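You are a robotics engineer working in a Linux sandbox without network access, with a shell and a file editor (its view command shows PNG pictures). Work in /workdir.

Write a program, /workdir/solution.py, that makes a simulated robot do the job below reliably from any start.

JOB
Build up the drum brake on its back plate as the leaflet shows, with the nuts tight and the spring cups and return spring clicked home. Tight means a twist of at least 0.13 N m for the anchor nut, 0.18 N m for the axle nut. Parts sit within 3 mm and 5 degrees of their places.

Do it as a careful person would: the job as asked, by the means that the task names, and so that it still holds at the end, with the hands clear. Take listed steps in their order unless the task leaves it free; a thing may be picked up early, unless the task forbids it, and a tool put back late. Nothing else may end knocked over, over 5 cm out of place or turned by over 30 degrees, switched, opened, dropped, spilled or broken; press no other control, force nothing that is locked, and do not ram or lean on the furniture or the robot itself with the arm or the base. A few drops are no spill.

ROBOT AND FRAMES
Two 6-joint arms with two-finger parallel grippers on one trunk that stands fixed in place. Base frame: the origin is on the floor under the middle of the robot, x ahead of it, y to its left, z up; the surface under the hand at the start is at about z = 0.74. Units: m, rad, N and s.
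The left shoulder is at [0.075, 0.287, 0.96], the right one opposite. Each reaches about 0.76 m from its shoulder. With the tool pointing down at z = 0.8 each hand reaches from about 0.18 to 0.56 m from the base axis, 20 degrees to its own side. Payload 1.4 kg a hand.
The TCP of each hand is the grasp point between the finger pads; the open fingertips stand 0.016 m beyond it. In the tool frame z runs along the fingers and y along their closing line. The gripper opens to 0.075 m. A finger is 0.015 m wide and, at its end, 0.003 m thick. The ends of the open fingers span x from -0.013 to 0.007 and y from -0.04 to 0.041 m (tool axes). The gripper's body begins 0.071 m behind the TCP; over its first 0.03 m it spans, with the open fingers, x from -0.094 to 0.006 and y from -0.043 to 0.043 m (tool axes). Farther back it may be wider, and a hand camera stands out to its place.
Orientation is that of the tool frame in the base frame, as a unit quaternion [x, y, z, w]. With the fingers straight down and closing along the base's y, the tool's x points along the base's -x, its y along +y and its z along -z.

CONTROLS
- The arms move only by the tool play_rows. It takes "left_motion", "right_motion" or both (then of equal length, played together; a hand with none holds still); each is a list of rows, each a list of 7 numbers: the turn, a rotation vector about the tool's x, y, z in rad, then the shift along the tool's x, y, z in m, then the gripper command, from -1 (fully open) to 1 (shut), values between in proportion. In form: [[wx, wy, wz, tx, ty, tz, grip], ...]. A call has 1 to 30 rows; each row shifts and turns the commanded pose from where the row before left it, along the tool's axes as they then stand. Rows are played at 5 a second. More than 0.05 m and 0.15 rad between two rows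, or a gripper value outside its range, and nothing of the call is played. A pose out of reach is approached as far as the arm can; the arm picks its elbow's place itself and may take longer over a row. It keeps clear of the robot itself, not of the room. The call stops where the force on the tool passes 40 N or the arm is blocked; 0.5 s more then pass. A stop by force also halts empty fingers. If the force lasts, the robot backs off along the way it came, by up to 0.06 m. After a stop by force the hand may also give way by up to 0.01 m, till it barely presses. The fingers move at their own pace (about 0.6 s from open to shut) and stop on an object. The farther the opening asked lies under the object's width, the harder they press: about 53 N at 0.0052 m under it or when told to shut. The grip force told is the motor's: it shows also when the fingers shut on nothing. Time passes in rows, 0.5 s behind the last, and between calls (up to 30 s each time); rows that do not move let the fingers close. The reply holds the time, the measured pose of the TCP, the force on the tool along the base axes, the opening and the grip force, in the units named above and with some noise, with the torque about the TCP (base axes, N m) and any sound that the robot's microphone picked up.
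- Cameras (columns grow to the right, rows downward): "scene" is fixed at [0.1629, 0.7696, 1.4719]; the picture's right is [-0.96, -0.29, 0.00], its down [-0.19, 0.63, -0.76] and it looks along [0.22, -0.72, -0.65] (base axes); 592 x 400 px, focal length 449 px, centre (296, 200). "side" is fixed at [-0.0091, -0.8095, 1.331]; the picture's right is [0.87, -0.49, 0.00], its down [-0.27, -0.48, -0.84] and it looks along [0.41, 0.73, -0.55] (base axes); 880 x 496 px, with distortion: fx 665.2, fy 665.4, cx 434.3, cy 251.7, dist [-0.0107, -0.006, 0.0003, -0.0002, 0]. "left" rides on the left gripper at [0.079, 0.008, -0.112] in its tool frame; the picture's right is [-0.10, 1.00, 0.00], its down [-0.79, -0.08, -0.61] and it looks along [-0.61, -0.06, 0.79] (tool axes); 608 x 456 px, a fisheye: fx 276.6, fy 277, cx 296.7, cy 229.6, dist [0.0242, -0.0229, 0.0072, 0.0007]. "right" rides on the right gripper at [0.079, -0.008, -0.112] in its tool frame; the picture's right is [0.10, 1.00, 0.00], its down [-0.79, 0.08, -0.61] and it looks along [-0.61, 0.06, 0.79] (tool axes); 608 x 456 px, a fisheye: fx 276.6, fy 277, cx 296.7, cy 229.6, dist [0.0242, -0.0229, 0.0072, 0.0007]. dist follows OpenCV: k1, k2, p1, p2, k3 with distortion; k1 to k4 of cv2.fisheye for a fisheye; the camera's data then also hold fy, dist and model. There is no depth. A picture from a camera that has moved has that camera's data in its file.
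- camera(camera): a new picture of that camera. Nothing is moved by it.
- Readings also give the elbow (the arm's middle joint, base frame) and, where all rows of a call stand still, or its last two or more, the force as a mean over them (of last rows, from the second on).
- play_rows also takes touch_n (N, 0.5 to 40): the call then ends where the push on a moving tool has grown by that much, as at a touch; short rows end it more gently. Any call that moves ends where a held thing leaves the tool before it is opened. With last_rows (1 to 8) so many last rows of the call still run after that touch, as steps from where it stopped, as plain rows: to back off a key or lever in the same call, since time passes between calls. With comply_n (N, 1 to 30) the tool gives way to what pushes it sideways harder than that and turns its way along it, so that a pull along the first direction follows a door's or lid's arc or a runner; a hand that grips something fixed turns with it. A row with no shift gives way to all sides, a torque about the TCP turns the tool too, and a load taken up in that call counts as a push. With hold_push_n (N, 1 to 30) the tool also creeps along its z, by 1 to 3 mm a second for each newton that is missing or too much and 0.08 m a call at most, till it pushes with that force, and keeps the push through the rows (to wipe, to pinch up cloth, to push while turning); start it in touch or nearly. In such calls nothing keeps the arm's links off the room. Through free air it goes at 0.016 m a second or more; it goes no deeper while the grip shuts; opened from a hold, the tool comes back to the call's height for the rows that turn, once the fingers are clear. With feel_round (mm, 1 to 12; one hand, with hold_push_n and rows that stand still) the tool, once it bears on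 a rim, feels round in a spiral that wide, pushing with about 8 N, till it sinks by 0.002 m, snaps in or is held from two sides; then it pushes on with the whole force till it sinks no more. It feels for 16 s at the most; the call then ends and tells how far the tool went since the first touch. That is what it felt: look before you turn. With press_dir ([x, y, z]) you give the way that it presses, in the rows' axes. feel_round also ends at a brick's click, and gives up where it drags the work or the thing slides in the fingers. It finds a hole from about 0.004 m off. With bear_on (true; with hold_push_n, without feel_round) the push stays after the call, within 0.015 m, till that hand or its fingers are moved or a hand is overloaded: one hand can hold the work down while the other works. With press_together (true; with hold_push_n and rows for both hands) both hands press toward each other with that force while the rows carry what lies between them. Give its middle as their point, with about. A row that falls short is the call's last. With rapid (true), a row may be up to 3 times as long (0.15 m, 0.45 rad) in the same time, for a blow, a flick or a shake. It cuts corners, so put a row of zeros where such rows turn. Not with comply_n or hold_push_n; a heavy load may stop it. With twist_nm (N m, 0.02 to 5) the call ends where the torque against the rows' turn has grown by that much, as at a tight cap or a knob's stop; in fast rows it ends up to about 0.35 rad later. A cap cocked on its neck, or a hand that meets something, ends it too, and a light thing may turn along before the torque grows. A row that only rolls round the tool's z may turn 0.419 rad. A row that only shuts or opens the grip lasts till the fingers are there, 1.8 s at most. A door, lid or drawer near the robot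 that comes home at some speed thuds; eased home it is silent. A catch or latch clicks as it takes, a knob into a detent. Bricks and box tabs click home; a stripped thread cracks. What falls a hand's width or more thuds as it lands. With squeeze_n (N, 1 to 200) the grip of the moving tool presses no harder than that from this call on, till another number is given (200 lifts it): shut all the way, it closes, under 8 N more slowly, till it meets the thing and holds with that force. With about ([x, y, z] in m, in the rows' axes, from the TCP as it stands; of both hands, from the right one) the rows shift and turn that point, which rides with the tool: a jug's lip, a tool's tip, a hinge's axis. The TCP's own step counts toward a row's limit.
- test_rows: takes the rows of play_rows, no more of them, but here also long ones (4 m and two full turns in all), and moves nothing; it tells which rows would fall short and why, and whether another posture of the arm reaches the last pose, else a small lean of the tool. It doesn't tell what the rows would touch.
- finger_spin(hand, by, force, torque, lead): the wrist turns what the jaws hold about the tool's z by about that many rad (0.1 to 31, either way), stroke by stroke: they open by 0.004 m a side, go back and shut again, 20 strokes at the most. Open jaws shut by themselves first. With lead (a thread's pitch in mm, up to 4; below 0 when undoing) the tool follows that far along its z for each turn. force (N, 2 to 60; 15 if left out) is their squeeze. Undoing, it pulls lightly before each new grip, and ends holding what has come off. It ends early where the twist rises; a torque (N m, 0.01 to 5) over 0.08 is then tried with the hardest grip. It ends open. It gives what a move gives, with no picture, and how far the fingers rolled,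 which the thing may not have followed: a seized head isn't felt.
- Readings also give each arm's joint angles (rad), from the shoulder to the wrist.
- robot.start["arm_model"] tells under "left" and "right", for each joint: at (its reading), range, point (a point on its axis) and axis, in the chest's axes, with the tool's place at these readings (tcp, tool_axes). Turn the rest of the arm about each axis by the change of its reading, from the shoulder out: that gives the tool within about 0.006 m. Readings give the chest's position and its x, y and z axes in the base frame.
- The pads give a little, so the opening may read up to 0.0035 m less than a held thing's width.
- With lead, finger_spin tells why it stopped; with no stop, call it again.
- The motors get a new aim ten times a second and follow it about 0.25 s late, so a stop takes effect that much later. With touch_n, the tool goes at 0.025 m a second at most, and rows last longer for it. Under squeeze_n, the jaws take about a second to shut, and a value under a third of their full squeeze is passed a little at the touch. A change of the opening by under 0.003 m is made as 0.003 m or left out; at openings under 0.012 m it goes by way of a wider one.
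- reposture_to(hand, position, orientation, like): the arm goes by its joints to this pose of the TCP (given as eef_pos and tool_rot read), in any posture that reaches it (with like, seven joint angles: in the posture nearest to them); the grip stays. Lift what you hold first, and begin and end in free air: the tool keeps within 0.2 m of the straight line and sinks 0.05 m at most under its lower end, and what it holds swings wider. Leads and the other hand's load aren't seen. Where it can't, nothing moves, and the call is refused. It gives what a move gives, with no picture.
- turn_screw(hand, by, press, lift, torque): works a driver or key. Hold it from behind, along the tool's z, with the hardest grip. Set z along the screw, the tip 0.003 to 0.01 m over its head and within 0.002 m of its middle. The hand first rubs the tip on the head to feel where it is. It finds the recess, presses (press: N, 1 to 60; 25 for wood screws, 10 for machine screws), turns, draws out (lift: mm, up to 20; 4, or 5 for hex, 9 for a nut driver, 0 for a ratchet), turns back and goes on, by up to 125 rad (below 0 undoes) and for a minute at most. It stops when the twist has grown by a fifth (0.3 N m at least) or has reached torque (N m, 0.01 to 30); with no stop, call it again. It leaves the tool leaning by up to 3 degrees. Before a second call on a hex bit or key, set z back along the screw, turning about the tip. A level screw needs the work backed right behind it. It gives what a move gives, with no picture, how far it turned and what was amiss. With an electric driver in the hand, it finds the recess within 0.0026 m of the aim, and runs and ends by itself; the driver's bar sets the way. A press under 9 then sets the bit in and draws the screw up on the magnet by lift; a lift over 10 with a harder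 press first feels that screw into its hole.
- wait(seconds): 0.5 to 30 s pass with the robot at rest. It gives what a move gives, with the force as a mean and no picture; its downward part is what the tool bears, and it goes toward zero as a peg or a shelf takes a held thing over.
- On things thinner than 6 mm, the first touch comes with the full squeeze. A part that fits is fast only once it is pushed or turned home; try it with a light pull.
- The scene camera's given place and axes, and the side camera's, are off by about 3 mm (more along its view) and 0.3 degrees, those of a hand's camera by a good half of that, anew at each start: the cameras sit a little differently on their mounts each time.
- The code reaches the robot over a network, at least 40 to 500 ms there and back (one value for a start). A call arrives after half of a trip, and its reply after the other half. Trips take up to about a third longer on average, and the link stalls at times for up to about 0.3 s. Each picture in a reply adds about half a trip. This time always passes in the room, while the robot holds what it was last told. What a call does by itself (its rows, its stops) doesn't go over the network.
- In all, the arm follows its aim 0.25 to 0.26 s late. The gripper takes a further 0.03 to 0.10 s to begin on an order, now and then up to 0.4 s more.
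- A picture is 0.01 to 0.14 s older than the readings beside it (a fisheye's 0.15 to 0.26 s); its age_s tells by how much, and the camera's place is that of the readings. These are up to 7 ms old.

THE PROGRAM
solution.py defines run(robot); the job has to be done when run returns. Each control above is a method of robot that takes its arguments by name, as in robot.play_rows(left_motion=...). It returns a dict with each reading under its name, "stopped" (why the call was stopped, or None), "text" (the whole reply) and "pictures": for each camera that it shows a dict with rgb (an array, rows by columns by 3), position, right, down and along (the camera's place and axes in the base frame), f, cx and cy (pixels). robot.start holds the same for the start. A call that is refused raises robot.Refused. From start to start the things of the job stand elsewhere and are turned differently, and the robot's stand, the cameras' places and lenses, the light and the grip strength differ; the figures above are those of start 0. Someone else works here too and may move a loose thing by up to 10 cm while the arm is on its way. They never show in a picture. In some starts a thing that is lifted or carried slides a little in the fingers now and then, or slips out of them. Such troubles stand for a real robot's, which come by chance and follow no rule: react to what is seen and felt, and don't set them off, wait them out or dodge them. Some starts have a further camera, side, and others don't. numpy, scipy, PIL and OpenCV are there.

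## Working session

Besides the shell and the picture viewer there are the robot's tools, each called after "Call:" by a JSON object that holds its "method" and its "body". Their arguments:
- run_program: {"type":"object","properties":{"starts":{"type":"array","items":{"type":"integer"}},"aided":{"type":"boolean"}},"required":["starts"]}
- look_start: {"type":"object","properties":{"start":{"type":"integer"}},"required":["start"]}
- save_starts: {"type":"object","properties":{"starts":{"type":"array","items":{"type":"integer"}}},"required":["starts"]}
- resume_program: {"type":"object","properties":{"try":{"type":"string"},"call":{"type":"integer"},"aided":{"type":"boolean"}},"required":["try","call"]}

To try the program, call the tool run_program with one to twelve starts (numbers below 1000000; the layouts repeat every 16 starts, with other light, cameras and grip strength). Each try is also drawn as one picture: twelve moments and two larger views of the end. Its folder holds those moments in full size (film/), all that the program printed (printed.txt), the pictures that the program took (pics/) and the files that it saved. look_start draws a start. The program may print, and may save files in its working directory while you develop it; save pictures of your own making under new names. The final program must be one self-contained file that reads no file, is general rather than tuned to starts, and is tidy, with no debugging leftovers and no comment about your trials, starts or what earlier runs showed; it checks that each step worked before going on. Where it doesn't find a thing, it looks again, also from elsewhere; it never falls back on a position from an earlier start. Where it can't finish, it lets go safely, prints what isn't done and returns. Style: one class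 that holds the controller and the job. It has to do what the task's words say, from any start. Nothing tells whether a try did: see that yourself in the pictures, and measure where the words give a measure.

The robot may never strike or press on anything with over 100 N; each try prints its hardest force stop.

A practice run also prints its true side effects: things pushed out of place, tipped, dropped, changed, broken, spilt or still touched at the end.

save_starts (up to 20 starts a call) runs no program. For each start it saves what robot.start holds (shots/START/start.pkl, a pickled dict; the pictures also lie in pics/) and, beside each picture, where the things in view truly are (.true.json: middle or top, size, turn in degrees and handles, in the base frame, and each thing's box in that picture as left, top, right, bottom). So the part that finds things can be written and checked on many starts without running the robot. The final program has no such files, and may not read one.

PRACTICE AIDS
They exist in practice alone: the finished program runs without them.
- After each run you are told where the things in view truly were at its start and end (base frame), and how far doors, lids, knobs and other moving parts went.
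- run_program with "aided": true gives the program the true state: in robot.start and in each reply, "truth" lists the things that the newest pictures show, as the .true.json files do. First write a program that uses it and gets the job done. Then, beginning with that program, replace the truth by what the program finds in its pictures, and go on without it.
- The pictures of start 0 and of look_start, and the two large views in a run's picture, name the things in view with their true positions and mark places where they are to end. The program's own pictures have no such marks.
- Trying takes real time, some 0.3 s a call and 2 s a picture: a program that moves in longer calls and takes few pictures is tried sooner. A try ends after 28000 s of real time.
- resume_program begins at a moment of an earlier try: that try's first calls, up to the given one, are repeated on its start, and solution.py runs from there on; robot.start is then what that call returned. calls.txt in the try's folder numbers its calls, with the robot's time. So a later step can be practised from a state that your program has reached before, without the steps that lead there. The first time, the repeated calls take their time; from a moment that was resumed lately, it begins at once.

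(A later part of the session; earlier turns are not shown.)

```bash
cd /workdir; cat src/85_fasten* src/90_job* src/99_run*; cat exp/full.py; cat tools/ed.py
```

```text
    # ------------------------------------------------------------------ nuts and clips

    def spanner(self, nut, headings, tilt, rise=0.0):
        """The tool poses that pinch a nut near its top."""
        turns = self.tool_turn(np.asarray(headings), tilt)
        return self.frames(nut.pose[:3, 3] + UP * (nut.shape.high[2] - 2.5 * MM + rise) - turns @ PAD, turns)

    def best_swing(self, place):
        """The hand, tilt and range of heading, whole flats wide, with which a nut is turned most easily."""
        nut, bodies, options = self.body(place.kind, place.pose), self.obstacles(), []
        opening = PINCHES[place.kind][0][2] * MM + SPANNER_PLAY
        for hand in self.hands:
            headings = np.arctan2(*(place.pose[:3, 3] - hand.shoulder)[1::-1]) + np.arange(-120, 121, 5) * DEG
            for tilt in TILTS[TILTS > -10 * DEG]:
                strains = np.max([self.strain(hand, self.spanner(nut, headings, tilt, rise), opening, bodies)
                                  for rise in (6 * MM, place.levels[0] + 0.012)], axis=0)
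                for flats in (1, 2, 3):
                    worst = np.lib.stride_tricks.sliding_window_view(strains, 12 * flats + 1).max(1)
                    options.append(Record(hand=hand, tilt=tilt, end=headings[worst.argmin()], span=flats * 60 * DEG,
                                          opening=opening, cost=worst.min() + 1.5 / flats))
        return min((option for option in options if np.isfinite(option.cost)), key=lambda option: option.cost, default=None)

    def sight_nut(self, hand, nut, place):
        """Finds how far down its thread a nut has come and how its flats stand; tells whether it is seen."""
        view, fits = self.locate(hand), []
        height, yaw = nut.pose[2, 3], self.heading(nut.pose)
        for rise, turn in ((0, 0), (0, 20), (0, -20), (3, 0), (-3, 0), (6, 0)):
            fit = self.body(nut.kind, self.frame((*place.pose[:2, 3], height + rise * MM), UP * (yaw + turn * DEG)))
            self.refine(fit, [view], 0.4 * MM, 2 * MM, 0, 0.1, (2, 1.2, 0.8), self.obstacles())
            fits.append((fit.score - 0.03 * bool(rise or turn), fit))
        merit, fit = max(fits, key=lambda entry: entry[0])
        self.note("nut", np.array([f[0] for f in fits]), (fit.pose - place.pose)[:3, 3] / MM, (height - place.pose[2, 3]) / MM, (self.heading(fit.pose) - yaw) / DEG)  #dev
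        if merit > 0.15:
            height, yaw = fit.pose[2, 3], self.heading(fit.pose)
        nut.pose = self.frame((*place.pose[:2, 3], height), UP * yaw)
        return merit > 0.15

    def swing_back(self, swing, nut):
        """Takes the open fingers round a nut to the far end of their swing, square to its flats."""
        hand, top = swing.hand, swing.end + swing.span + 8 * DEG
        now, start = swing.end + self.swing_left(swing), top - (top - self.heading(nut.pose) + np.pi / 2) % (60 * DEG)
        poses = self.spanner(nut, np.linspace(now, start, int(abs(start - now) / (7 * DEG)) + 2), swing.tilt)
        self.settle(hand, poses[-1], 3 * MM, self.led(hand, self.solve(hand, poses)))

    def swing_left(self, swing):
        """How far the hand can still turn before its swing ends."""
        return (self.heading(self.tool_pose(swing.hand)) - swing.end + np.pi / 2) % (2 * np.pi) - np.pi / 2

    def stroke(self, swing, nut, pace):
        """Turns a lightly gripped nut on, by a pace per row, until the swing ends or the twist rises; tells if it rose."""
        hand, left = swing.hand, self.swing_left(swing)
        headings = swing.end + np.r_[np.linspace(left, 0, int(abs(left) / pace) + 2)[1:], 0]
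        joints = self.solve(hand, self.spanner(nut, headings, swing.tilt))
        rows = self.led(hand, joints) + [self.strain_for(hand, row, PAD, -UP * 2) for row in joints]
        ran = self.play((hand, rows), twist_nm=0.15, squeeze_n=SPANNER_SQUEEZE)
        self.note("stroke", pace / DEG, left / DEG, self.swing_left(swing) / DEG, hand.width / MM, (self.carry(self.tool_pose(hand), PAD) - nut.pose[:3, 3]) / MM, np.array(self.reply[hand.name + "_wrist_torque"]), np.array(self.reply[hand.name + "_contact_force"]))  #dev
        return not ran or self.swing_left(swing) > 2.5 * DEG

    def turn_on(self, swing, nut, place):
        """Grips a nut and turns it through one swing, slowly near its seat; tells whether it has come tight."""
        hand, left, tight = swing.hand, self.swing_left(swing), False
        far = nut.pose[2, 3] - place.pose[2, 3] - THREAD_PITCH * left / (2 * np.pi) > 1.5 * MM
        self.set_opening(hand, 0, squeeze_n=SPANNER_SQUEEZE)
        for _ in range(5):
            if not self.stroke(swing, nut, (7 if far else 2.5) * DEG):
                break
            tight = self.stands_firm(hand, place.kind)
            if tight or self.swing_left(swing) < 10 * DEG:
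                break
        sunk = THREAD_PITCH * (left - self.swing_left(swing)) / (2 * np.pi)
        nut.pose = self.frame(nut.pose[:3, 3] - UP * sunk, UP * (self.heading(self.tool_pose(hand)) + np.pi / 2))
        self.relax(hand)
        self.set_opening(hand, swing.opening, squeeze_n=200)
        return tight

    def stands_firm(self, hand, kind):
        """Twists a gripped nut with its proof torque, a few times over; tells whether it has stopped giving way."""
        torque = PROOF_TORQUE[kind]
        for _ in range(4):
            before, joints = self.tool_pose(hand), hand.joints
            self.work(hand, [joints + self.strain_for(hand, joints, PAD, -UP, -torque * share) for share in (0.4, 0.7, 1, 1, 1, 1, 1, 1)],
                      1.0, squeeze_n=200)
            turned = -self.twist(self.tool_pose(hand) @ self.inverse(before))[5]
            self.note("proof", turned / DEG, hand.width / MM, np.array(self.reply[hand.name + "_wrist_torque"]))  #dev
            if turned < 0.4 * DEG:
                return hand.width > PINCHES[kind][0][2] * MM - 3 * MM
        return False

    def screw(self, nut, place):
        """Runs a nut that sits on its pin down the thread, swing by swing; tells whether it is tight on its seat."""
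        swing = self.best_swing(place)
        if swing is None:
            return False
        hand, jams, done = swing.hand, 0, False
        self.note("swing", hand.name, swing.tilt / DEG, swing.end / DEG, swing.span / DEG, swing.cost)  #dev
        self.park(self.other(hand))
        self.open_to(hand, swing.opening)
        self.travel(hand, self.spanner(nut, swing.end + swing.span, swing.tilt, 0.014))
        for count in range(int(24 * np.pi / swing.span)):
            if count % round(np.pi / swing.span) == 0:
                self.sight_nut(hand, nut, place)
                self.tr(self.middle(nut))  #dev
            self.swing_back(swing, nut)
            if self.turn_on(swing, nut, place):
                self.sight_nut(hand, nut, place)
                self.tr(self.middle(nut))  #dev
                done, jams = nut.pose[2, 3] - place.pose[2, 3] < 2 * MM, jams + 1
                if done or jams > 3:
                    break
        self.rise(hand, 0.045)
        return done

    def click_home(self, hand, place):
        """Presses the held clip down ever harder until it is heard to snap, and eases off; tells whether it has snapped."""
        here = self.offset(hand, place) * [1, 1, 0]
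        for force in range(7, 28, 4):
            ran = self.work(hand, [self.pushing(hand, place, here, push=-UP * (force - 4 + 4 * share)) for share in (0.3, 0.6, 1, 1, 1, 1)], 0.8)
            now = self.offset(hand, place)
            self.note("press", force, ran, now / MM, np.array(self.reply[hand.name + "_contact_force"]))  #dev
            if self.snapped or not ran or not self.holding(hand) or force > 10 and now[2] > place.levels[0] - 2.5 * MM:
                break
        if ran and hand.held:
            self.work(hand, [self.pushing(hand, place, now, push=-UP * push) for push in np.r_[np.linspace(force, 2, 6)[1:], 2, 2, 2]], 0.8)
        return self.snapped

    # ------------------------------------------------------------------ the job

    def place(self, kind, spot, levels, drops, lean=10, play=0, on=None, yaw=0, foot=(0, 0, 0), ways=()):
        """Where a part belongs, on the plate or on another part; lengths in mm, angles in degrees.

        It meets its pins at the levels over that place, and is let go between the two drops. Its foot is swept on
        with the lean, along any way or one of those given, and then has that much more play than a close fit."""
        base = next((part for part in self.mounted if part.kind == on), self.plate)
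        return Record(kind=kind, pose=base.pose @ self.frame(np.multiply(spot, MM), (0, 0, yaw * DEG)), levels=np.multiply(levels, MM),
                      drops=np.arange(drops[0], drops[1] + 1, 2) * MM, lean=lean * DEG, play=play * MM, foot=np.multiply(foot, MM),
                      ways=list(ways))

    def places(self):
        """The places of the parts, in the leaflet's order."""
        shoes = dict(zip(SIDES, ("left shoe", "right shoe")))
        anchor, steady, roller = ({side: np.multiply(pin, (1, side)) for side in SIDES} for pin in (ANCHOR_PIN, STEADY_PIN, ROLLER_PIN))
        yield from (self.place("anchor bush", (*anchor[side], 0), [36], (0, 16)) for side in SIDES)
        yield self.place("cam bush", (*CAM_HOLE, -12.6), [12.6], (0, 6), -8)
        yield from (self.place(shoes[side], (0, 0, 0), [25], (0, 0), 9, 2, foot=(*steady[side], 15), ways=[-side * Y]) for side in SIDES)
        yield self.place("camshaft", (*CAM_HOLE, -15.5), [24], (0, 12), -9, 2, yaw=90)
        yield from (self.place("roller", (*roller[side], 19), [12.5], (0, 8), 10, 4, shoes[side]) for side in SIDES)
        yield self.place("link", (ANCHOR_PIN[0], 0, 19), [17], (0, 10), 10, 1, ways=[X, -X])
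        yield from (self.place("anchor nut", (*anchor[side], 24), [12], (7, 7)) for side in SIDES)
        yield from (self.place("steady spring", (*steady[side], 19), [21], (0, 10), 6, 5) for side in SIDES)
        yield from (self.place("cup", (*steady[side], 33.5), [6.5], (0, 0), 0) for side in SIDES)
        yield self.place("return spring", (SPRING_POST[0], 0, 19 + RING_WIRE - RING_RISE), [9.5], (0, 0), 8, 4, ways=[X, -X])
        yield self.place("hub", (0, 0, 26), [70, 48], (0, 4), 6, 5)
        yield self.place("washer", (0, 0, 78), [18], (0, 8), 10, 1)
        yield self.place("axle nut", (0, 0, 82.2), [13.8], (8, 8))

    def sight_placed(self, views, place):
        """The part as views show it at its place, or caught higher up on its pin."""
        tilt = 0.02 if place.kind in ("left shoe", "right shoe", "link", "return spring") else 0.005
        yaw, fits = 0.06 if KINDS[place.kind].order else 0, []
        for rise in np.arange(0, place.levels[0] + 1e-6, 4 * MM):
            fit = self.body(place.kind, self.frame(UP * rise) @ place.pose)
            self.refine(fit, views, 0.8 * MM + place.play / 4, 1.5 * MM, tilt, yaw, (3, 2, 1.2, 0.8), self.obstacles())
            fits.append((fit.score - 0.06 * (rise > 0 and "nut" not in place.kind), fit))
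        part = max(fits, key=lambda entry: entry[0])[1]
        gap = self.twist(self.inverse(place.pose) @ part.pose)
        self.note("check", part.kind, np.array([f[0] for f in fits]), gap[:3] / MM, gap[3:] / DEG)  #dev
        return part

    def sits(self, part, place):
        """Whether a part is seen in its place; a nut, whether it is on its pin."""
        gap = self.twist(self.inverse(place.pose) @ part.pose)
        highest = place.levels[0] if "nut" in place.kind else 3 * MM
        turned = np.linalg.norm(gap[3:] * [1, 1, KINDS[place.kind].order in (1, 2)])
        return part.score > 0.12 and np.linalg.norm(gap[:2]) < 3 * MM + place.play / 2 and -3 * MM < gap[2] < highest and turned < 3.5 * DEG

    def check(self, hand, place):
        """Looks at a place, in doubt from two more sides; gives the part as it is seen there."""
        self.tag = "check " + place.kind  #dev
        views = [self.locate(hand)]
        part = self.sight_placed(views, place)
        if not self.sits(part, place):
            self.open_to(hand, 0.0)
            for side in SIDES:
                if self.approach(hand, self.body(place.kind, place.pose), side):
                    views.append(self.locate(hand))
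            part = self.sight_placed(views, place)
        self.tr(self.middle(self.body(place.kind, place.pose)))  #dev
        return part

    def bring(self, place):
        """Gets the part for a place into a hand, in a grip from which it can be mounted; gives that hand."""
        shunned = []
        for _ in range(10):
            part = self.fetch(place, shunned)
            if part is None:
                return None
            pick, stage = self.best_plan(part, place)
            self.note("plan", part.kind, pick and (pick.hand.name, round(float(pick.strain), 2), round(self.tilt(pick.pose) / DEG)), stage is not None)  #dev
            doubts = [other for other in self.loose if not other.seen and np.linalg.norm(self.middle(other) - self.middle(part)) < 0.1]
            if pick is None and doubts:
                self.inspect(min(doubts, key=lambda other: other.score))
            elif pick is None:
                shunned.append(part)
            elif self.take(part, pick):
                if stage is None:
                    return pick.hand
                self.set_down(pick.hand, stage)
        return None

    def bed_in(self, hand, place):
        """Stirs a shoe that is on its pins until its eye has dropped over the bush; eases the push off any part but a clip."""
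        for _ in range(3 if "shoe" in place.kind else 0):
            if self.holding(hand):
                self.stir(hand, place, 0.0)
            if not self.holding(hand) or self.offset(hand, place)[2] < 2.5 * MM:
                break
        if place.kind not in CLIPS:
            self.relax(hand)

    def mount(self, place):
        """Gets a part onto its place and fastens it, anew where that fails; tells whether it sits there."""
        self.site, self.spent = place, []
        for _ in range(5):
            hand = self.bring(place)
            if hand is None:
                return False
            on = self.put_on(hand, place)
            self.note("PUT", on)  #dev
            if on:
                self.bed_in(hand, place)
            elif self.holding(hand):
                self.put_aside(hand)
                continue
            left = self.body(place.kind, place.pose) if self.holding(hand) else self.loose.pop()
            self.let_go(hand)
            if np.linalg.norm((self.middle(left) - self.carry(place.pose, left.shape.centre))[:2]) < 0.03:
                part = self.check(hand, place)
                if self.sits(part, place) and (self.snapped or place.kind not in CLIPS):
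                    done = "nut" not in place.kind or self.screw(part, place)
                    self.mounted.append(part if "shoe" in place.kind or "nut" in place.kind else self.body(place.kind, place.pose))
                    return done
                left = part if part.score > 0.2 else left
            self.note("NOT SEATED")  #dev
            self.list_loose(left)
            left.seen = left.score > 0.2
        return False

    def build(self):
        """Mounts the parts in their order, as far as that succeeds."""
        views = self.get_bearings()
        self.find_boards(views, self.edge_maps(views))
        self.take_stock(views)
        del views
        for place in self.places():
            if not self.mount(place):
                return
            self.done += 1

    def clear_hands(self):
        """Sets down whatever is still held, and takes both hands away from the work."""
        for hand in self.hands:
            if self.holding(hand):
                self.put_aside(hand)
        for hand in sorted(self.hands, key=lambda hand: self.tool_pose(hand)[2, 3]):
            self.park(hand)

    def work_through(self):
        """Does the job, leaves the hands clear and says what isn't done."""
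        for stage in (self.build, self.clear_hands):
            try:
                stage()
            except self.robot.Refused as refusal:
                print("A move was refused:", refusal)
                self.take_reply(self.reply, self.hands)
        undone = [place.kind for place in self.places()][self.done:]
        print("Not done: " + ", ".join(undone) if undone else "The brake is built up.")


def run(robot):
    BrakeBuilder(robot).work_through()
def audit(s):
    T=s.things() or []
    for i,p in enumerate(s.places()):
        s.note('FINAL',i,p.kind); s.tr(s.middle(s.body(p.kind,p.pose)),.012)
def job(s,first=0):
    for i,p in enumerate(s.places()):
        if i<first: continue
        s.note('=====',i,p.kind); t=s.reply['time_s']; ok=s.mount(p); s.note('RESULT',i,p.kind,ok,s.reply['time_s']-t); s.checkpoint(); s.dump()
        if not ok: print('failed',i,p.kind)
        if not ok and i in (0,1,3,4,16): break
        if s.reply['time_s']>5000: print('too long'); break
    s.clear_hands()
    for h in s.hands:
        if s.approach(h,s.body('hub',s.plate.pose),1): s.locate(h); audit(s); s.park(h); break
def experiment(s):
    s.tag='survey'; V=s.get_bearings(); s.find_boards(V,s.edge_maps(V)); s.take_stock(V); V=None; s.checkpoint()
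    job(s)
def sub(f,a,b):
    f='/workdir/'+f; s=open(f).read(); assert s.count(a)>=1,(f,a); open(f,'w').write(s.replace(a,b))
def method(f,name,text):
    # replace a whole method (with decorator) by text
    import re
    f='/workdir/'+f; s=open(f).read(); m=re.search(r'(    @staticmethod\n)?    def %s\(.*?\n(?=\n    (?:def |@|# ---)|\n*\Z)'%name,s,re.S); assert m,name
    t=text.strip('\n'); open(f,'w').write(s[:m.start()]+t+'\n'+s[m.end():] if t else s[:m.start()]+s[m.end()+1:])
```

```bash
cd /workdir; cat tools/build.py; ls tools exp; cat tools/harness.py 2>/dev/null || cat exp/harness.py 2>/dev/null; cat tools/sec.sh; cat tools/dry.py; cat tmp/k4.py
```

```text
import sys,re; sys.path.insert(0,'/workdir/tools')
from dev import source
s=source()
if len(sys.argv)>1: s+=open('/workdir/tools/harness.py').read()+open(sys.argv[1]).read()
else: s=''.join(l for l in s.splitlines(True) if not l.rstrip().endswith('#dev'))
compile(s,'solution.py','exec'); open('/workdir/solution.py','w').write(s); print(len(s.splitlines()),'lines')
exp:
full.py
ident.py
ins.py
ins2.py
peck.py
probe.py
seq1.py
seq2.py
stiff.py
survey.py
survey2.py

tools:
ba0.py
ba1.py
base.py
both.sh
build.py
cases.py
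dev.py
dry.py
ed.py
fake.py
geo.py
harness.py
kin2.py
kinfit.py
layout0.py
lg.sh
montage.py
moves.py
pfit.py
pipe.py
plans.py
platefit.py
plot.py
runs.py
sec.sh
shapeba.py
show.py
stock.py
zm.py


# ---------------------------------------------------------------- development harness
import pickle, time, os, sys, traceback
cv2.setNumThreads(1)
def fmt(a):
    if isinstance(a,(float,np.floating)): return '%.3g'%a if abs(a)<100 else '%.0f'%a
    if isinstance(a,np.ndarray): return '['+' '.join('%.4g'%round(x,4) if np.abs(a).max()<1 and a.size!=6 else '%.2f'%x for x in a.ravel())+']'
    return str(a)
class Proxy:
    def __init__(s,r,job,first=0): s.r=r; s.n=first; s.job=job; s.start=r.start; s.Refused=r.Refused; s.truth=r.start.get('truth'); s.txt=open('replies.txt','w')
    def __getattr__(s,k):
        def f(**kw):
            out=getattr(s.r,k)(**kw); s.n+=1; s.truth=out.get('truth') or s.truth
            if k!='camera':
                s.txt.write('#%d %s %s\n%s\n'%(s.n,k,{a:(len(b) if isinstance(b,list) and len(b)!=3 else b) for a,b in kw.items()},'\n'.join(l for l in out['text'].split('\n') if not l.startswith(('left_','right_','chest','truth'))))); s.txt.flush()
            return out
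        return f
class Dev(BrakeBuilder):
    def __init__(s,robot):
        s.logf=open('log.txt','w'); s.t0=time.time(); s.kept=[]; BrakeBuilder.__init__(s,Proxy(robot,s))
    def note(s,*a): s.logf.write('%d %.0f %.0f '%(s.robot.n,s.reply['time_s'],time.time()-s.t0)+' '.join(map(fmt,a))+'\n'); s.logf.flush()
    def keep(s,v):
        v.n=s.robot.n; h=v.hand
        s.kept.append(dict(n=v.n,hand=h.name,joints=v.joints,lag=v.lag,width=v.width,pose=v.pose.copy(),tag=getattr(s,'tag',None),held=h.held and h.held.kind,grip=h.grip,grasp=h.grasp,local=h.local,truth=s.robot.truth,mounted=[(b.kind,b.pose.copy()) for b in s.mounted],loose=[(b.kind,b.pose.copy(),b.seen) for b in s.loose]))
    def dump(s):
        pickle.dump(dict(kept=s.kept,boards=[(b.kind,b.pose) for b in s.boards],plate=s.plate.pose,hands={h.name:(h.model,h.mount) for h in s.hands},sightings=[{**vars(x),'hand':x.hand.name} for x in s.sightings]),open('state.pkl','wb'))
    def checkpoint(s,**extra):
        for p in s.loose+s.mounted+[h.held for h in s.hands if h.held]: p.__dict__.pop('views',None)
        class P(pickle.Pickler):
            def persistent_id(_,o): return next((k for k,v in s.shapes.items() if v is o),None) if isinstance(o,Record) else None
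        P(open('ck%d.pkl'%s.robot.n,'wb')).dump(({k:v for k,v in vars(s).items() if k not in('robot','shapes','logf','t0','kept','reply','odd')},extra)); s.note('CHECKPOINT',s.robot.n,getattr(s,'tag',''))
    def restore(s,run,n):
        class U(pickle.Unpickler):
            def persistent_load(_,k): return s.shapes[k]
        d,extra=U(open('/workdir/runs/%s/ck%d.pkl'%(run,n),'rb')).load(); vars(s).update(d); s.robot.n=n; s.take_reply(s.robot.start); return extra
    def tr(s,point,r=.03):
        T=[t for t in (s.things() or []) if np.linalg.norm(np.array(t['centre'])-point)<r] if s.robot.truth else []
        for t in T: s.note('  TRUE',t['name'],(np.array(t['centre'])-point)/MM,t.get('tilt'),t.get('turn'))
    def things(s):
        t=s.robot.truth; return t['things'] if isinstance(t,dict) else t
def run(robot):
    job=Dev(robot)
    try: experiment(job)
    except Exception: job.note(traceback.format_exc()); print(traceback.format_exc()[-150:])
    job.note('end',job.reply['time_s'],time.process_time()); job.dump()
def LAYOUT(s):
    import re
    m=re.search(r'start(\d+)',os.getcwd())
    if m: return int(m.group(1))%16
    d=[np.linalg.norm([np.subtract(pickle.load(open('/workdir/shots/%d/start.pkl'%i,'rb'))[k],s.robot.start[k]) for k in('left_eef_pos','right_eef_pos')]) for i in range(16)]
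    return int(np.argmin(d))
sec () 
{ 
    sed -n "/===== $2 /,/RESULT $2 /p" runs/020_start$1/log.txt | grep -v -E " (settle|sight|route|large|CHECKPOINT|board|calibrated) " | cut -d' ' -f1,4- | cut -c1-${W:-190}
}
# dry run of the whole job with a kinematic stand-in and no real vision
import sys; sys.path.insert(0,'/workdir/tools')
from fake import *
import plans,time
g={}; exec(open('/workdir/solution.py').read(),g); os.makedirs('/workdir/tmp/fake',exist_ok=True); J=plans.withtrue(sys.argv[1]); os.chdir('/workdir/tmp/fake')
D=g['Dev']
D.sight_plate=lambda *a,**k:None; D.resight=lambda *a:True
def shut(s,h,w,squeeze=0): s.set_opening(h,w); return True
D.shut=shut; D.inspect=lambda s,p:[p]; D.wiggle0=D.wiggle; D.wiggle=lambda s,h,p,f:(s.wiggle0(h,p,f)[0]*[0,0,1],0); D.sits=lambda *a:True
ch=D.click_home; D.click_home=lambda s,h,p:(ch(s,h,p),setattr(s,"snapped",True),True)[2]; to=D.turn_on; D.turn_on=lambda s,sw,n,p:(to(s,sw,n,p),s.stands_firm(sw.hand,p.kind),n.pose[2,3]<p.pose[2,3])[2]
sh=D.sight_held
def sight_held(s,h,v): k=h.grip,h.grasp; sh(s,h,v); h.grip,h.grasp=k
D.sight_held=sight_held; sp=D.sight_placed; D.sight_placed=lambda s,v,p:(sp(s,v,p),s.body(p.kind,s.frame(np.array([0,0,.003*('nut' in p.kind)]))@p.pose))[1]
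s=D(Fake(int(sys.argv[1])%16)); s.plate.pose=s.surroundings.pose=J.plate.pose; s.boards=[s.body(b.kind,b.pose) for b in J.boards]
for b in J.loose: s.list_loose(s.body(b.kind,b.pose))
s.move_both([s.stance(h,*g['PARKED']) for h in s.hands])
if os.environ.get('RS'): print(len(s.resurvey(1)),len(s.resurvey(-1)),s.reply['time_s'])
for i,p in enumerate(s.places()):
    s.note('=====',i,p.kind); t=s.reply['time_s']; t0=time.process_time(); ok=s.mount(p); print(p.kind,ok,round(s.reply['time_s']-t),round(time.process_time()-t0),end='; ',flush=True)
import sys; sys.path.insert(0,'/workdir/tools')
from cases import *
ims=[]
for s in sys.argv[1:]:
    run='runs/020_start'+s
    J,V,T=loadrun(run,repose=False,only=lambda k:k['held']=='return spring'); last=None; cnt=0
    for v in V:
        J.mounted=[J.body(*m) for m in v.mounted]; tool=v.pose@J.inverse(v.hand.mount)
        new=last is None or v.n-last>12 or v.tag!=tag; last=v.n; tag=v.tag; cnt=0 if new else cnt+1
        if new: grasp=v.grasp
        if cnt>2: continue
        b=J.body('return spring',tool@grasp); cu=J.close_up_of(v,b,.01,[])
        pivot=J.frame(J.carry(tool,M.PAD),b.pose[:3,:3])
        m=J.align(cu,b,(.7*MM,2*MM,1.5*MM,.03,.06,.02),pivot,(6,4,3,2,1.5,1.2))
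        d=J.twist(J.inverse(tool@grasp)@b.pose); o=J.twist(J.inverse(grasp)@v.grip)
        print(s,v.n,v.tag[:5],'tilt %.0f'%(J.tilt(tool)/DEG),'%.2f'%m,np.round(d[:3]/MM,1),np.round(d[3:]/DEG,1),'  old',np.round(o[:3]/MM,1),np.round(o[3:]/DEG,1))
        if cnt==1 or cnt==0 and 'set' in tag:
            rays=np.stack(np.meshgrid(*[np.arange(-cu.half,cu.half+1.)]*2,cu.focus),-1)[:,:,0]@cu.pose[:3,:3].T
            im=J.sample(v.rgb,J.project(v,v.pose[:3,3]+rays))[:,:,::-1]; im=(255*(im/255.)**.75).astype(np.uint8)
            st=np.dstack([cu.stain,J.paint(cu,b),1-cu.free*.999])*[255,160,120]
            im=np.hstack([cv2.resize(x[:150,80:140].astype(np.uint8),None,fx=2,fy=2,interpolation=cv2.INTER_CUBIC) for x in (im,st)]); cv2.putText(im,'%s %d'%(s,v.n),(3,14),0,.45,(0,0,255),1); ims.append(im)
ims=ims[:15]; ims+=[ims[0]*0]*(-len(ims)%5); cv2.imwrite('tmp/m.png',np.vstack([np.hstack(ims[i:i+5]) for i in range(0,len(ims),5)]))
```

```bash
cd /workdir; cat tools/runs.py tools/cases.py; cat tmp/k2.py; cat tmp/c7.py; cat tmp/c8.py; ls runs 2>/dev/null | tail -3; ls
```

```text
import sys; sys.path.insert(0,'/workdir/tools')
from dev import *
M=load(); R=M.Record; MM=1e-3; DEG=np.pi/180
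class Stub:
    def __init__(s): s.start=pickle.load(open('/workdir/shots/0/start.pkl','rb'))
class Job(M.BrakeBuilder):
    def note(s,*a):
        if s.verbose: print(*[np.round(x,3) if isinstance(x,(float,np.ndarray,np.floating)) else x for x in a])
    def keep(s,v): pass
    verbose=False
_sh=None
def loadrun(run,repose=True,only=None,tail=False):
    global _sh
    if _sh is not None: Job.make_shapes=lambda s:_sh
    J=Job(Stub()); _sh=J.shapes; st=pickle.load(open(run+'/state.pkl','rb')); J.plate.pose=J.surroundings.pose=st['plate']; J.plate_guess=st['plate'][:3,3].copy(); H={h.name:h for h in J.hands}
    for n,h in H.items():
        h.model,h.mount=st['hands'][n]
        if len(h.model)>18: J.set_model(h,np.r_[h.model,np.zeros(23-len(h.model))])
    J.sightings=[R(**{**x,'hand':H[x['hand']]}) for x in st['sightings']]
    V=[]; T={}; J.boards=[J.body(*b) for b in st.get('boards',[])]
    F=sorted([f for f in glob.glob(run+'/pics/*.png') if f.endswith(('left.png','right.png')) and not os.path.basename(f).startswith('000')],key=lambda f:int(os.path.basename(f).split('_')[0]))
    for k,f in zip(st['kept'],F[len(F)-len(st['kept']):] if tail else F):
        assert k['hand'] in f; f=[f]
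        if only and not only(k): continue
        v=J.make_view(pic(f[0])); v.__dict__.update(k); v.hand=H[k['hand']]; v.lit=v.free.copy(); J.mask_gripper(v); v.f=f[0]
        if repose: J.repose(v)
        V.append(v); t=k['truth']
        for t in (t['things'] if isinstance(t,dict) else t or []): T[t['name'],tuple(t['centre'])]=t
    return J,V,list(T.values())
def zoom(J,v,c,half,px=300,gamma=0.8):
    # perspective crop looking at point c, up = world z
    d=c-v.pose[:3,3]; d/=np.linalg.norm(d); r=np.cross(d,[0,0,1]); r/=np.linalg.norm(r); u=np.cross(d,r); a=np.linspace(-half,half,px); A,B=np.meshgrid(a,a)
    im=J.sample(v.rgb,J.project(v,c+A[...,None]*r+B[...,None]*u),cv2.INTER_CUBIC)[:,:,::-1]
    return (255*(im/255.)**gamma).astype(np.uint8)
def ortho(J,v,pose,x0,x1,y0,y1,z=0,ppm=4,grid=10,gamma=0.8):
    # top view in the frame 'pose' (mm); x up, y left
    xs=np.arange(x1,x0,-1/ppm); ys=np.arange(y1,y0,-1/ppm); Y,X=np.meshgrid(ys,xs)
    im=J.sample(v.rgb,J.project(v,J.carry(pose,np.stack([X,Y,0*X+z],-1)*MM)),cv2.INTER_CUBIC)[:,:,::-1]
    im=(255*(im/255.)**gamma).astype(np.uint8).copy()
    if grid:
        for x in range(int(np.ceil(x0/grid))*grid,int(x1)+1,grid):
            for y in range(int(np.ceil(y0/grid))*grid,int(y1)+1,grid):
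                cv2.circle(im,(int(round((y1-y)*ppm)),int(round((x1-x)*ppm))),2 if x%50==0 and y%50==0 else 1,(0,255,255),-1)
            if x%(2*grid)==0: cv2.putText(im,str(x),(0,int((x1-x)*ppm)+4),0,.4,(0,0,255),1)
        for y in range(int(np.ceil(y0/grid))*grid,int(y1)+1,grid):
            if y%(2*grid)==0: cv2.putText(im,str(y),(int((y1-y)*ppm)-10,10),0,.4,(0,0,255),1)
    return im
def withfound(s,only=lambda k:k['tag']=='survey'):
    J,V,T=loadrun('runs/009_start%d'%s,only=only); f=pickle.load(open('tmp/found%d.pkl'%s,'rb'))
    J.boards=[J.body(*b) for b in f['boards']]; J.loose=[J.body(*b[:2]) for b in f['B'][:5]]
    for h,m in zip(J.hands,f['models']): h.model=m
    for v in V: J.repose(v)
    for v,p in zip([v for v in V if v.tag=='survey'],f['poses']): v.pose=p
    return J,V,T
# builds the list of inspection cases of runs: tmp/cases.pkl
import sys; sys.path.insert(0,'/workdir/tools')
from runs import *
NAMES={'anchor bush':'anchor bush','left trailer brakeshoe':'left shoe','right trailer brakeshoe':'right shoe','cam roller':'roller','blue steady spring':'steady spring','flanged cam bush':'cam bush','brake camshaft':'camshaft','anchor link':'link','alloy hub':'hub','black axle washer':'washer','spring cup':'cup','anchor nut':'anchor nut'}
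def things(k):
    t=k['truth']; return (t['things'] if isinstance(t,dict) else t) or []
if __name__=='__main__':
  C=[]
  for run in sys.argv[1:]:
    J,V,T=loadrun(run,repose=False,only=lambda k:False); K=pickle.load(open(run+'/state.pkl','rb'))['kept']
    i=0
    while i<len(K):
        k=K[i]
        if not (k['tag'] or '').startswith('inspect'): i+=1; continue
        g=[k]; same=lambda a,b:len(a['loose'])==len(b['loose']) and all(np.allclose(x[1],y[1]) for x,y in zip(a['loose'],b['loose']))
        if i+1<len(K) and K[i+1]['tag']==k['tag'] and same(k,K[i+1]): g.append(K[i+1])
        i+=len(g); kind=k['tag'][8:]
        nxt=K[i]['loose'] if i<len(K) else []
        cand=[(j,J.middle(J.body(a,p))) for j,(a,p,seen) in enumerate(k['loose']) if a==kind and not seen]
        if not cand: print("skip",run,k["n"],kind); continue
        def off(c):
            return sum(np.arccos((c-x['pose'][:3,3])@x['pose'][:3,2]/np.linalg.norm(c-x['pose'][:3,3]))+3*np.linalg.norm(c-x['pose'][:3,3]) for x in g)
        j,c=min(cand,key=lambda e:off(e[1]))
        tr=[t for t in things(g[-1]) if np.linalg.norm((np.array(t['centre'])-c)[:2])<.035]
        tr.sort(key=lambda t:np.linalg.norm((np.array(t['centre'])-c)[:2]))
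        got=[(a,p) for a,p,seen in nxt if seen and not any(np.allclose(p,y[1]) for y in k['loose'] if y[2]) and np.linalg.norm(J.middle(J.body(a,p))-c)<.06]
        C.append(dict(run=run,ns=[x['n'] for x in g],kind=kind,index=j,point=c,truth=tr[0] if tr else None,got=got[0] if got else None))
  pickle.dump(C,open('tmp/cases.pkl','wb')); print(len(C))
  from collections import Counter
  print(Counter((c['kind'],c['truth'] and (NAMES[c['truth']['name']],c['truth']['tilt']//15*15),c['got'] and c['got'][0]) for c in C).most_common())
import sys; sys.path.insert(0,'/workdir/tools')
from cases import *
import time
out=[]
for s in sys.argv[2:]:
    run='runs/020_start'+s
    J,V,T=loadrun(run,repose=False,only=lambda k:(k['tag'] or '').startswith('take'))
    for v in V:
        kind=v.tag[5:]; J.mounted=[J.body(*m) for m in v.mounted]; J.loose=[J.body(a,p) for a,p,s_ in v.loose]
        tool=v.pose@J.inverse(v.hand.mount); c=[b for b in J.loose if b.kind==kind]
        if not c: continue
        part=min(c,key=lambda b:np.linalg.norm(J.middle(b)-tool[:3,3])); p0=J.middle(part)
        tr=sorted([t for t in things(vars(v)) if np.linalg.norm((np.array(t['centre'])-p0)[:2])<.03],key=lambda t:np.linalg.norm(np.array(t['centre'])-p0))
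        t0=time.time(); ok=J.resight(part,v); f=J.last_fit
        out.append((s,v.n,kind,round(np.arccos(np.clip(part.pose[2,2],-1,1))/DEG),ok,f.score,getattr(f,'edge',0),getattr(f,'match',0),getattr(f,'shown',0),(J.middle(f)-p0)/MM,tr and (NAMES[tr[0]['name']],tr[0]['tilt'],(J.middle(f)-tr[0]['centre'])/MM),time.time()-t0)); v.fields=None
pickle.dump(out,open('tmp/k2_%s.pkl'%sys.argv[1],'wb'))
# runs small_rivals on the inspection cases, keeps all rivals
import sys; sys.path.insert(0,'/workdir/tools')
from cases import *
import time
C=pickle.load(open('tmp/cases.pkl','rb')); part=int(sys.argv[1]); out=[]; seen=set()
for i,c in enumerate(C):
    if c['kind'] in('return spring','left shoe','right shoe','hub','link'): continue
    key=(c['run'],tuple(np.round(c['point'][:2]/.02)),c['truth'] and c['truth']['tilt']//10)
    if key in seen: continue
    seen.add(key)
    if len(seen)%2!=part: continue
    J,V,T=loadrun(c['run'],repose=False,only=lambda k:k['n'] in c['ns']); J.mounted=[J.body(*m) for m in V[0].mounted]
    J.loose=[J.body(a,p) for a,p,s in V[0].loose]
    for b,(a,p,s) in zip(J.loose,V[0].loose): b.seen=s
    J.lacking=lambda:list(M.KINDS)
    got=[]; old=J.fit_apart
    def spy(*a,**k): r=old(*a,**k); r.lean=a[2]>0; got.append(r); return r
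    J.fit_apart=spy; t0=time.time(); found=J.examine(J.loose[c['index']],V)
    t=c['truth']; f=found[0] if found else None
    tl=lambda b:round(np.arccos(np.clip(b.pose[2,2],-1,1))/DEG)
    out.append(dict(i=i,time=time.time()-t0,found=f and (f.kind,tl(f),f.score,J.middle(f)),rivals=[(r.kind,tl(r),r.lean,J.middle(r),[(x.edge,x.match,x.shown,J.middle(x)) for x in r.fits],r.score) for r in got]))
pickle.dump(out,open('tmp/c7_%d.pkl'%part,'wb'))
import sys; sys.path.insert(0,'/workdir/tools')
from cases import *
C=pickle.load(open('tmp/cases.pkl','rb')); O=sorted(sum([pickle.load(open('tmp/c7_%d.pkl'%p,'rb')) for p in(0,1)],[]),key=lambda o:o['i'])
print(len(O),'mean time',np.mean([o['time'] for o in O])); good=[]
for o in O:
    c=C[o['i']]; t=c['truth']; f=o['found']; name=t and NAMES[t['name']]; tt=t and t['tilt']
    fold=lambda k,x:min(x,180-x) if M.KINDS[k].reversible else x
    ok=t and f and f[0]==name and abs(fold(name,f[1])-fold(name,tt))<15
    rs=sorted(o['rivals'],key=lambda r:-r[5]); u=[]
    for r in rs:
        if not any(r[0]==x[0] and abs(fold(r[0],r[1])-fold(r[0],x[1]))<15 for x in u): u.append(r)
    if ok: good.append((f[2],f[2]-(u[1][5] if len(u)>1 else 0),np.linalg.norm((f[3]-t['centre'])[:2])/MM))
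    if ok and good[-1][0]>.33 and good[-1][1]>.05: continue
    if not t and (not u or u[0][5]<.1 or u[0][5]>.45 and 'nut' in u[0][0]): continue
    print(o['i'],c['run'][-2:],'ok ' if ok else 'BAD' if t else 'non',name,tt,'|',' '.join('%s/%d%s:%.2f(e%.2f m%.2f)'%(r[0],r[1],'L'*r[2],r[5],np.mean([x[0] for x in r[4]]),np.mean([x[1] for x in r[4]])) for r in u[:3]))
g=np.array(good); print(len(g),np.percentile(g,[0,5,25,50,95,100],axis=0))
020_start73
020_start77
020_start78
exp
pics
runs
shots
solution.py
src
start0
tmp
tools
```

```bash
cd /workdir; for s in $(ls runs | grep 020_ | sed 's/.*start//'); do for i in 13 14 15; do sed -n "/===== $i /,/RESULT $i /p" runs/020_start$s/log.txt | grep -E " (press|pecked|swept|HEARD|PUT|stopped) " | cut -d' ' -f4- | awk -v s=$s -v i=$i 'BEGIN{printf "%s/%s: ",s,i} /^press/{gsub(/[\[\]]/,"");printf "p%s(%.1f) ",$2,$6;next} /^pecked|^swept/{gsub(/[\[\]]/,"");printf "%s(%.1f,%.1f,%.1f) ",substr($1,1,2),$2,$3,$4;next} /^stopped/{printf "STOP ";next} {printf "%s:%s ",$1,$2} END{print ""}' | cut -c1-420; done; done
```

```text
64/13: pe(0.5,0.2,-5.3) p7(1.5) p11(0.7) HEARD:snap p15(-0.4) PUT:True 
64/14: 
64/15: 
65/13: pe(-0.8,-0.1,0.5) pe(-2.6,0.6,0.7) pe(0.1,1.0,1.2) pe(-1.4,2.0,0.2) pe(-0.3,-1.2,-1.7) p7(4.8) p11(4.2) pe(-1.3,0.8,-0.2) pe(-0.3,-0.3,0.2) pe(2.6,-0.9,-0.7) PUT:False pe(1.6,0.1,-3.2) p7(2.4) p11(1.7) HEARD:snap p15(0.0) PUT:True 
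65/14: pe(0.6,0.9,-6.1) p7(0.1) p11(-1.4) p15(-2.0) HEARD:snap p19(-3.8) PUT:True 
65/15: STOP PUT:False sw(-0.9,4.4,-0.5) sw(1.3,3.4,-1.2) p7(7.1) p11(5.6) p15(4.0) p19(-4.3) p23(-7.8) STOP p27(-0.0) pe(-0.2,0.5,-3.6) p7(1.7) p11(-1.3) p15(-2.5) p19(-5.0) STOP p23(-0.6) sw(-1.0,0.6,-4.8) p7(1.8) p11(-0.3) HEARD:snap p15(-2.8) PUT:True 
66/13: pe(0.0,-0.7,-5.2) p7(0.3) p11(-0.4) p15(-1.9) HEARD:snap p19(-3.7) PUT:True 
66/14: pe(2.5,1.2,-4.4) p7(0.9) p11(0.4) p15(-0.5) HEARD:snap p19(-2.5) PUT:True 
66/15: sw(1.4,-2.1,-3.9) p7(3.2) p11(1.2) p15(-0.0) HEARD:snap p19(-2.2) PUT:True 
67/13: pe(-0.2,-0.8,-0.3) pe(-1.4,0.1,-0.6) pe(1.1,-0.3,-6.5) p7(-1.4) p11(-2.4) p15(-3.8) HEARD:snap p19(-5.9) PUT:True 
67/14: pe(1.2,1.2,-0.7) pe(-0.7,1.1,-6.2) p7(-0.6) p11(-1.6) p15(-2.2) HEARD:snap p19(-3.4) PUT:True 
67/15: 
68/13: pe(0.9,1.2,-3.7) p7(-0.2) STOP p11(1.1) pe(0.1,0.2,-3.2) p7(0.3) STOP p11(1.5) pe(-1.4,-1.9,1.6) pe(0.3,-0.2,1.9) pe(1.4,-1.7,-4.0) p7(-0.1) STOP p11(0.7) pe(-0.3,-0.1,-3.3) p7(0.4) STOP p11(1.6) pe(-0.2,0.4,-3.0) p7(0.5) STOP p11(1.7) pe(-2.4,-2.5,1.9) PUT:False pe(-0.7,0.2,-0.8) pe(-0.7,0.1,-0.6) pe(-0.3,0.1,-0.8) pe(-0.4,-1.2,-7.1) p7(-2.3) p11(-4.6) HEARD:snap STOP p15(-2.9) PUT:True 
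68/14: pe(-0.7,-1.0,-5.1) p7(-0.2) STOP p11(0.8) pe(-1.2,-1.3,-4.3) p7(0.9) STOP p11(1.6) pe(-1.8,0.5,-3.9) p7(0.6) STOP p11(1.6) pe(2.6,0.3,2.2) pe(2.7,-0.1,-3.7) p7(-0.2) STOP p11(0.6) pe(0.1,-0.3,-4.3) p7(0.3) STOP p11(1.5) pe(0.6,-1.6,-4.4) p7(0.1) STOP p11(1.4) pe(0.1,1.9,-4.5) p7(0.3) STOP p11(1.1) PUT:False pe(0.1,2.3,-6.1) p7(-0.8) p11(-2.1) HEARD:snap p15(-4.7) PUT:True 
68/15: sw(0.7,-2.6,-7.0) p7(0.9) p11(-1.7) STOP p15(0.8) sw(0.3,-2.4,-6.9) p7(0.1) p11(-2.6) STOP p15(0.0) pe(-0.2,-0.7,1.2) sw(5.0,-4.9,0.3) sw(-0.7,1.7,-4.0) p7(2.8) p11(0.2) STOP p15(2.6) sw(-1.2,-2.2,-3.6) p7(3.2) p11(-0.0) STOP p15(2.7) pe(-1.1,-0.8,-3.7) p7(3.1) p11(-0.5) STOP p15(2.9) pe(-3.1,-0.8,-3.7) p7(2.2) p11(-0.4) STOP p15(2.5) PUT:False 
69/13: pe(2.1,-1.8,-4.8) p7(0.7) p11(-0.1) HEARD:snap p15(-2.0) PUT:True 
69/14: 
69/15: sw(0.4,-0.3,-2.5) p7(4.4) p11(0.5) p15(-1.1) STOP p19(1.8) sw(-1.7,-0.9,-6.3) p7(2.2) p11(-0.1) STOP p15(2.1) pe(0.7,0.6,-5.7) p7(1.9) p11(-0.3) p15(-1.3) HEARD:snap STOP p19(0.5) PUT:True 
70/13: pe(0.0,0.5,-6.8) p7(-0.7) p11(-1.4) p15(-2.3) HEARD:snap p19(-4.1) PUT:True 
70/14: 
70/15: 
71/13: STOP pe(0.3,1.5,-0.5) pe(0.2,1.2,-0.3) pe(0.6,-1.1,-6.1) p7(-0.1) p11(-1.1) p15(-2.1) HEARD:snap p19(-3.8) PUT:True 
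71/14: pe(1.8,-0.7,-4.3) p7(1.2) p11(0.6) p15(-0.3) HEARD:snap p19(-2.4) PUT:True 
71/15: 
72/13: STOP STOP STOP pe(-11.7,-9.4,-3.1) STOP STOP pe(-11.8,-10.2,-10.0) STOP STOP pe(-14.2,-8.9,2.0) STOP pe(-73.3,-57.6,-32.9) STOP STOP pe(-1.2,-0.8,8.1) STOP STOP STOP pe(-14.9,-9.3,-7.1) STOP STOP STOP pe(-14.9,-12.7,-11.9) STOP STOP STOP pe(-20.1,-11.9,-14.9) STOP PUT:False pe(-0.1,-0.3,-5.9) p7(-0.3) p11(-1.6) HEARD:snap p15(-3.5) PUT:True 
72/14: pe(-2.2,0.1,-4.6) p7(0.1) p11(-1.6) p15(-3.3) HEARD:snap p19(-5.7) PUT:True 
72/15: STOP sw(-3.9,-0.7,-6.1) p7(2.0) p11(-0.8) STOP p15(2.2) sw(3.2,-0.1,-3.4) p7(4.2) p11(1.6) STOP p15(5.5) pe(0.7,-1.0,-2.2) p7(5.2) p11(2.8) STOP p15(6.2) sw(-3.3,0.7,-3.0) p7(4.7) p11(2.8) STOP p15(5.6) sw(8.9,4.2,2.0) sw(-2.5,3.5,-4.3) p7(3.0) p11(0.4) p15(-2.5) STOP p19(1.4) pe(0.3,-0.3,1.8) pe(3.4,-2.0,-1.7) p7(4.9) p11(2.6) p15(0.7) STOP p19(4.6) PUT:False sw(0.5,1.1,-3.5) p7(2.2) p11(-0.5) p15(-3.2) HEARD
73/13: 
73/14: 
73/15: 
77/13: HEARD:snap pe(1.6,-2.1,-4.8) PUT:True 
77/14: 
77/15: sw(6.5,-0.8,2.4) sw(0.8,-4.0,-0.0) pe(1.1,-0.1,3.1) sw(1.9,0.1,1.0) sw(-2.4,-7.9,-4.2) sw(5.4,-5.2,1.0) pe(6.4,3.7,3.9) pe(3.2,-1.7,2.8) PUT:False PUT:False sw(3.6,1.6,-4.0) p7(3.4) p11(2.1) STOP p15(3.5) sw(4.0,-1.3,0.8) pe(1.4,-0.1,3.6) sw(-0.5,0.7,-4.2) p7(4.0) p11(2.3) STOP p15(4.0) sw(1.4,-1.2,-4.3) p7(3.1) p11(1.2) p15(-0.8) STOP p19(2.0) sw(3.8,1.0,0.2) pe(0.2,-1.5,0.9) pe(2.5,-0.2,1.3) PUT:False 
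78/13: 
78/14: 
78/15: 
```

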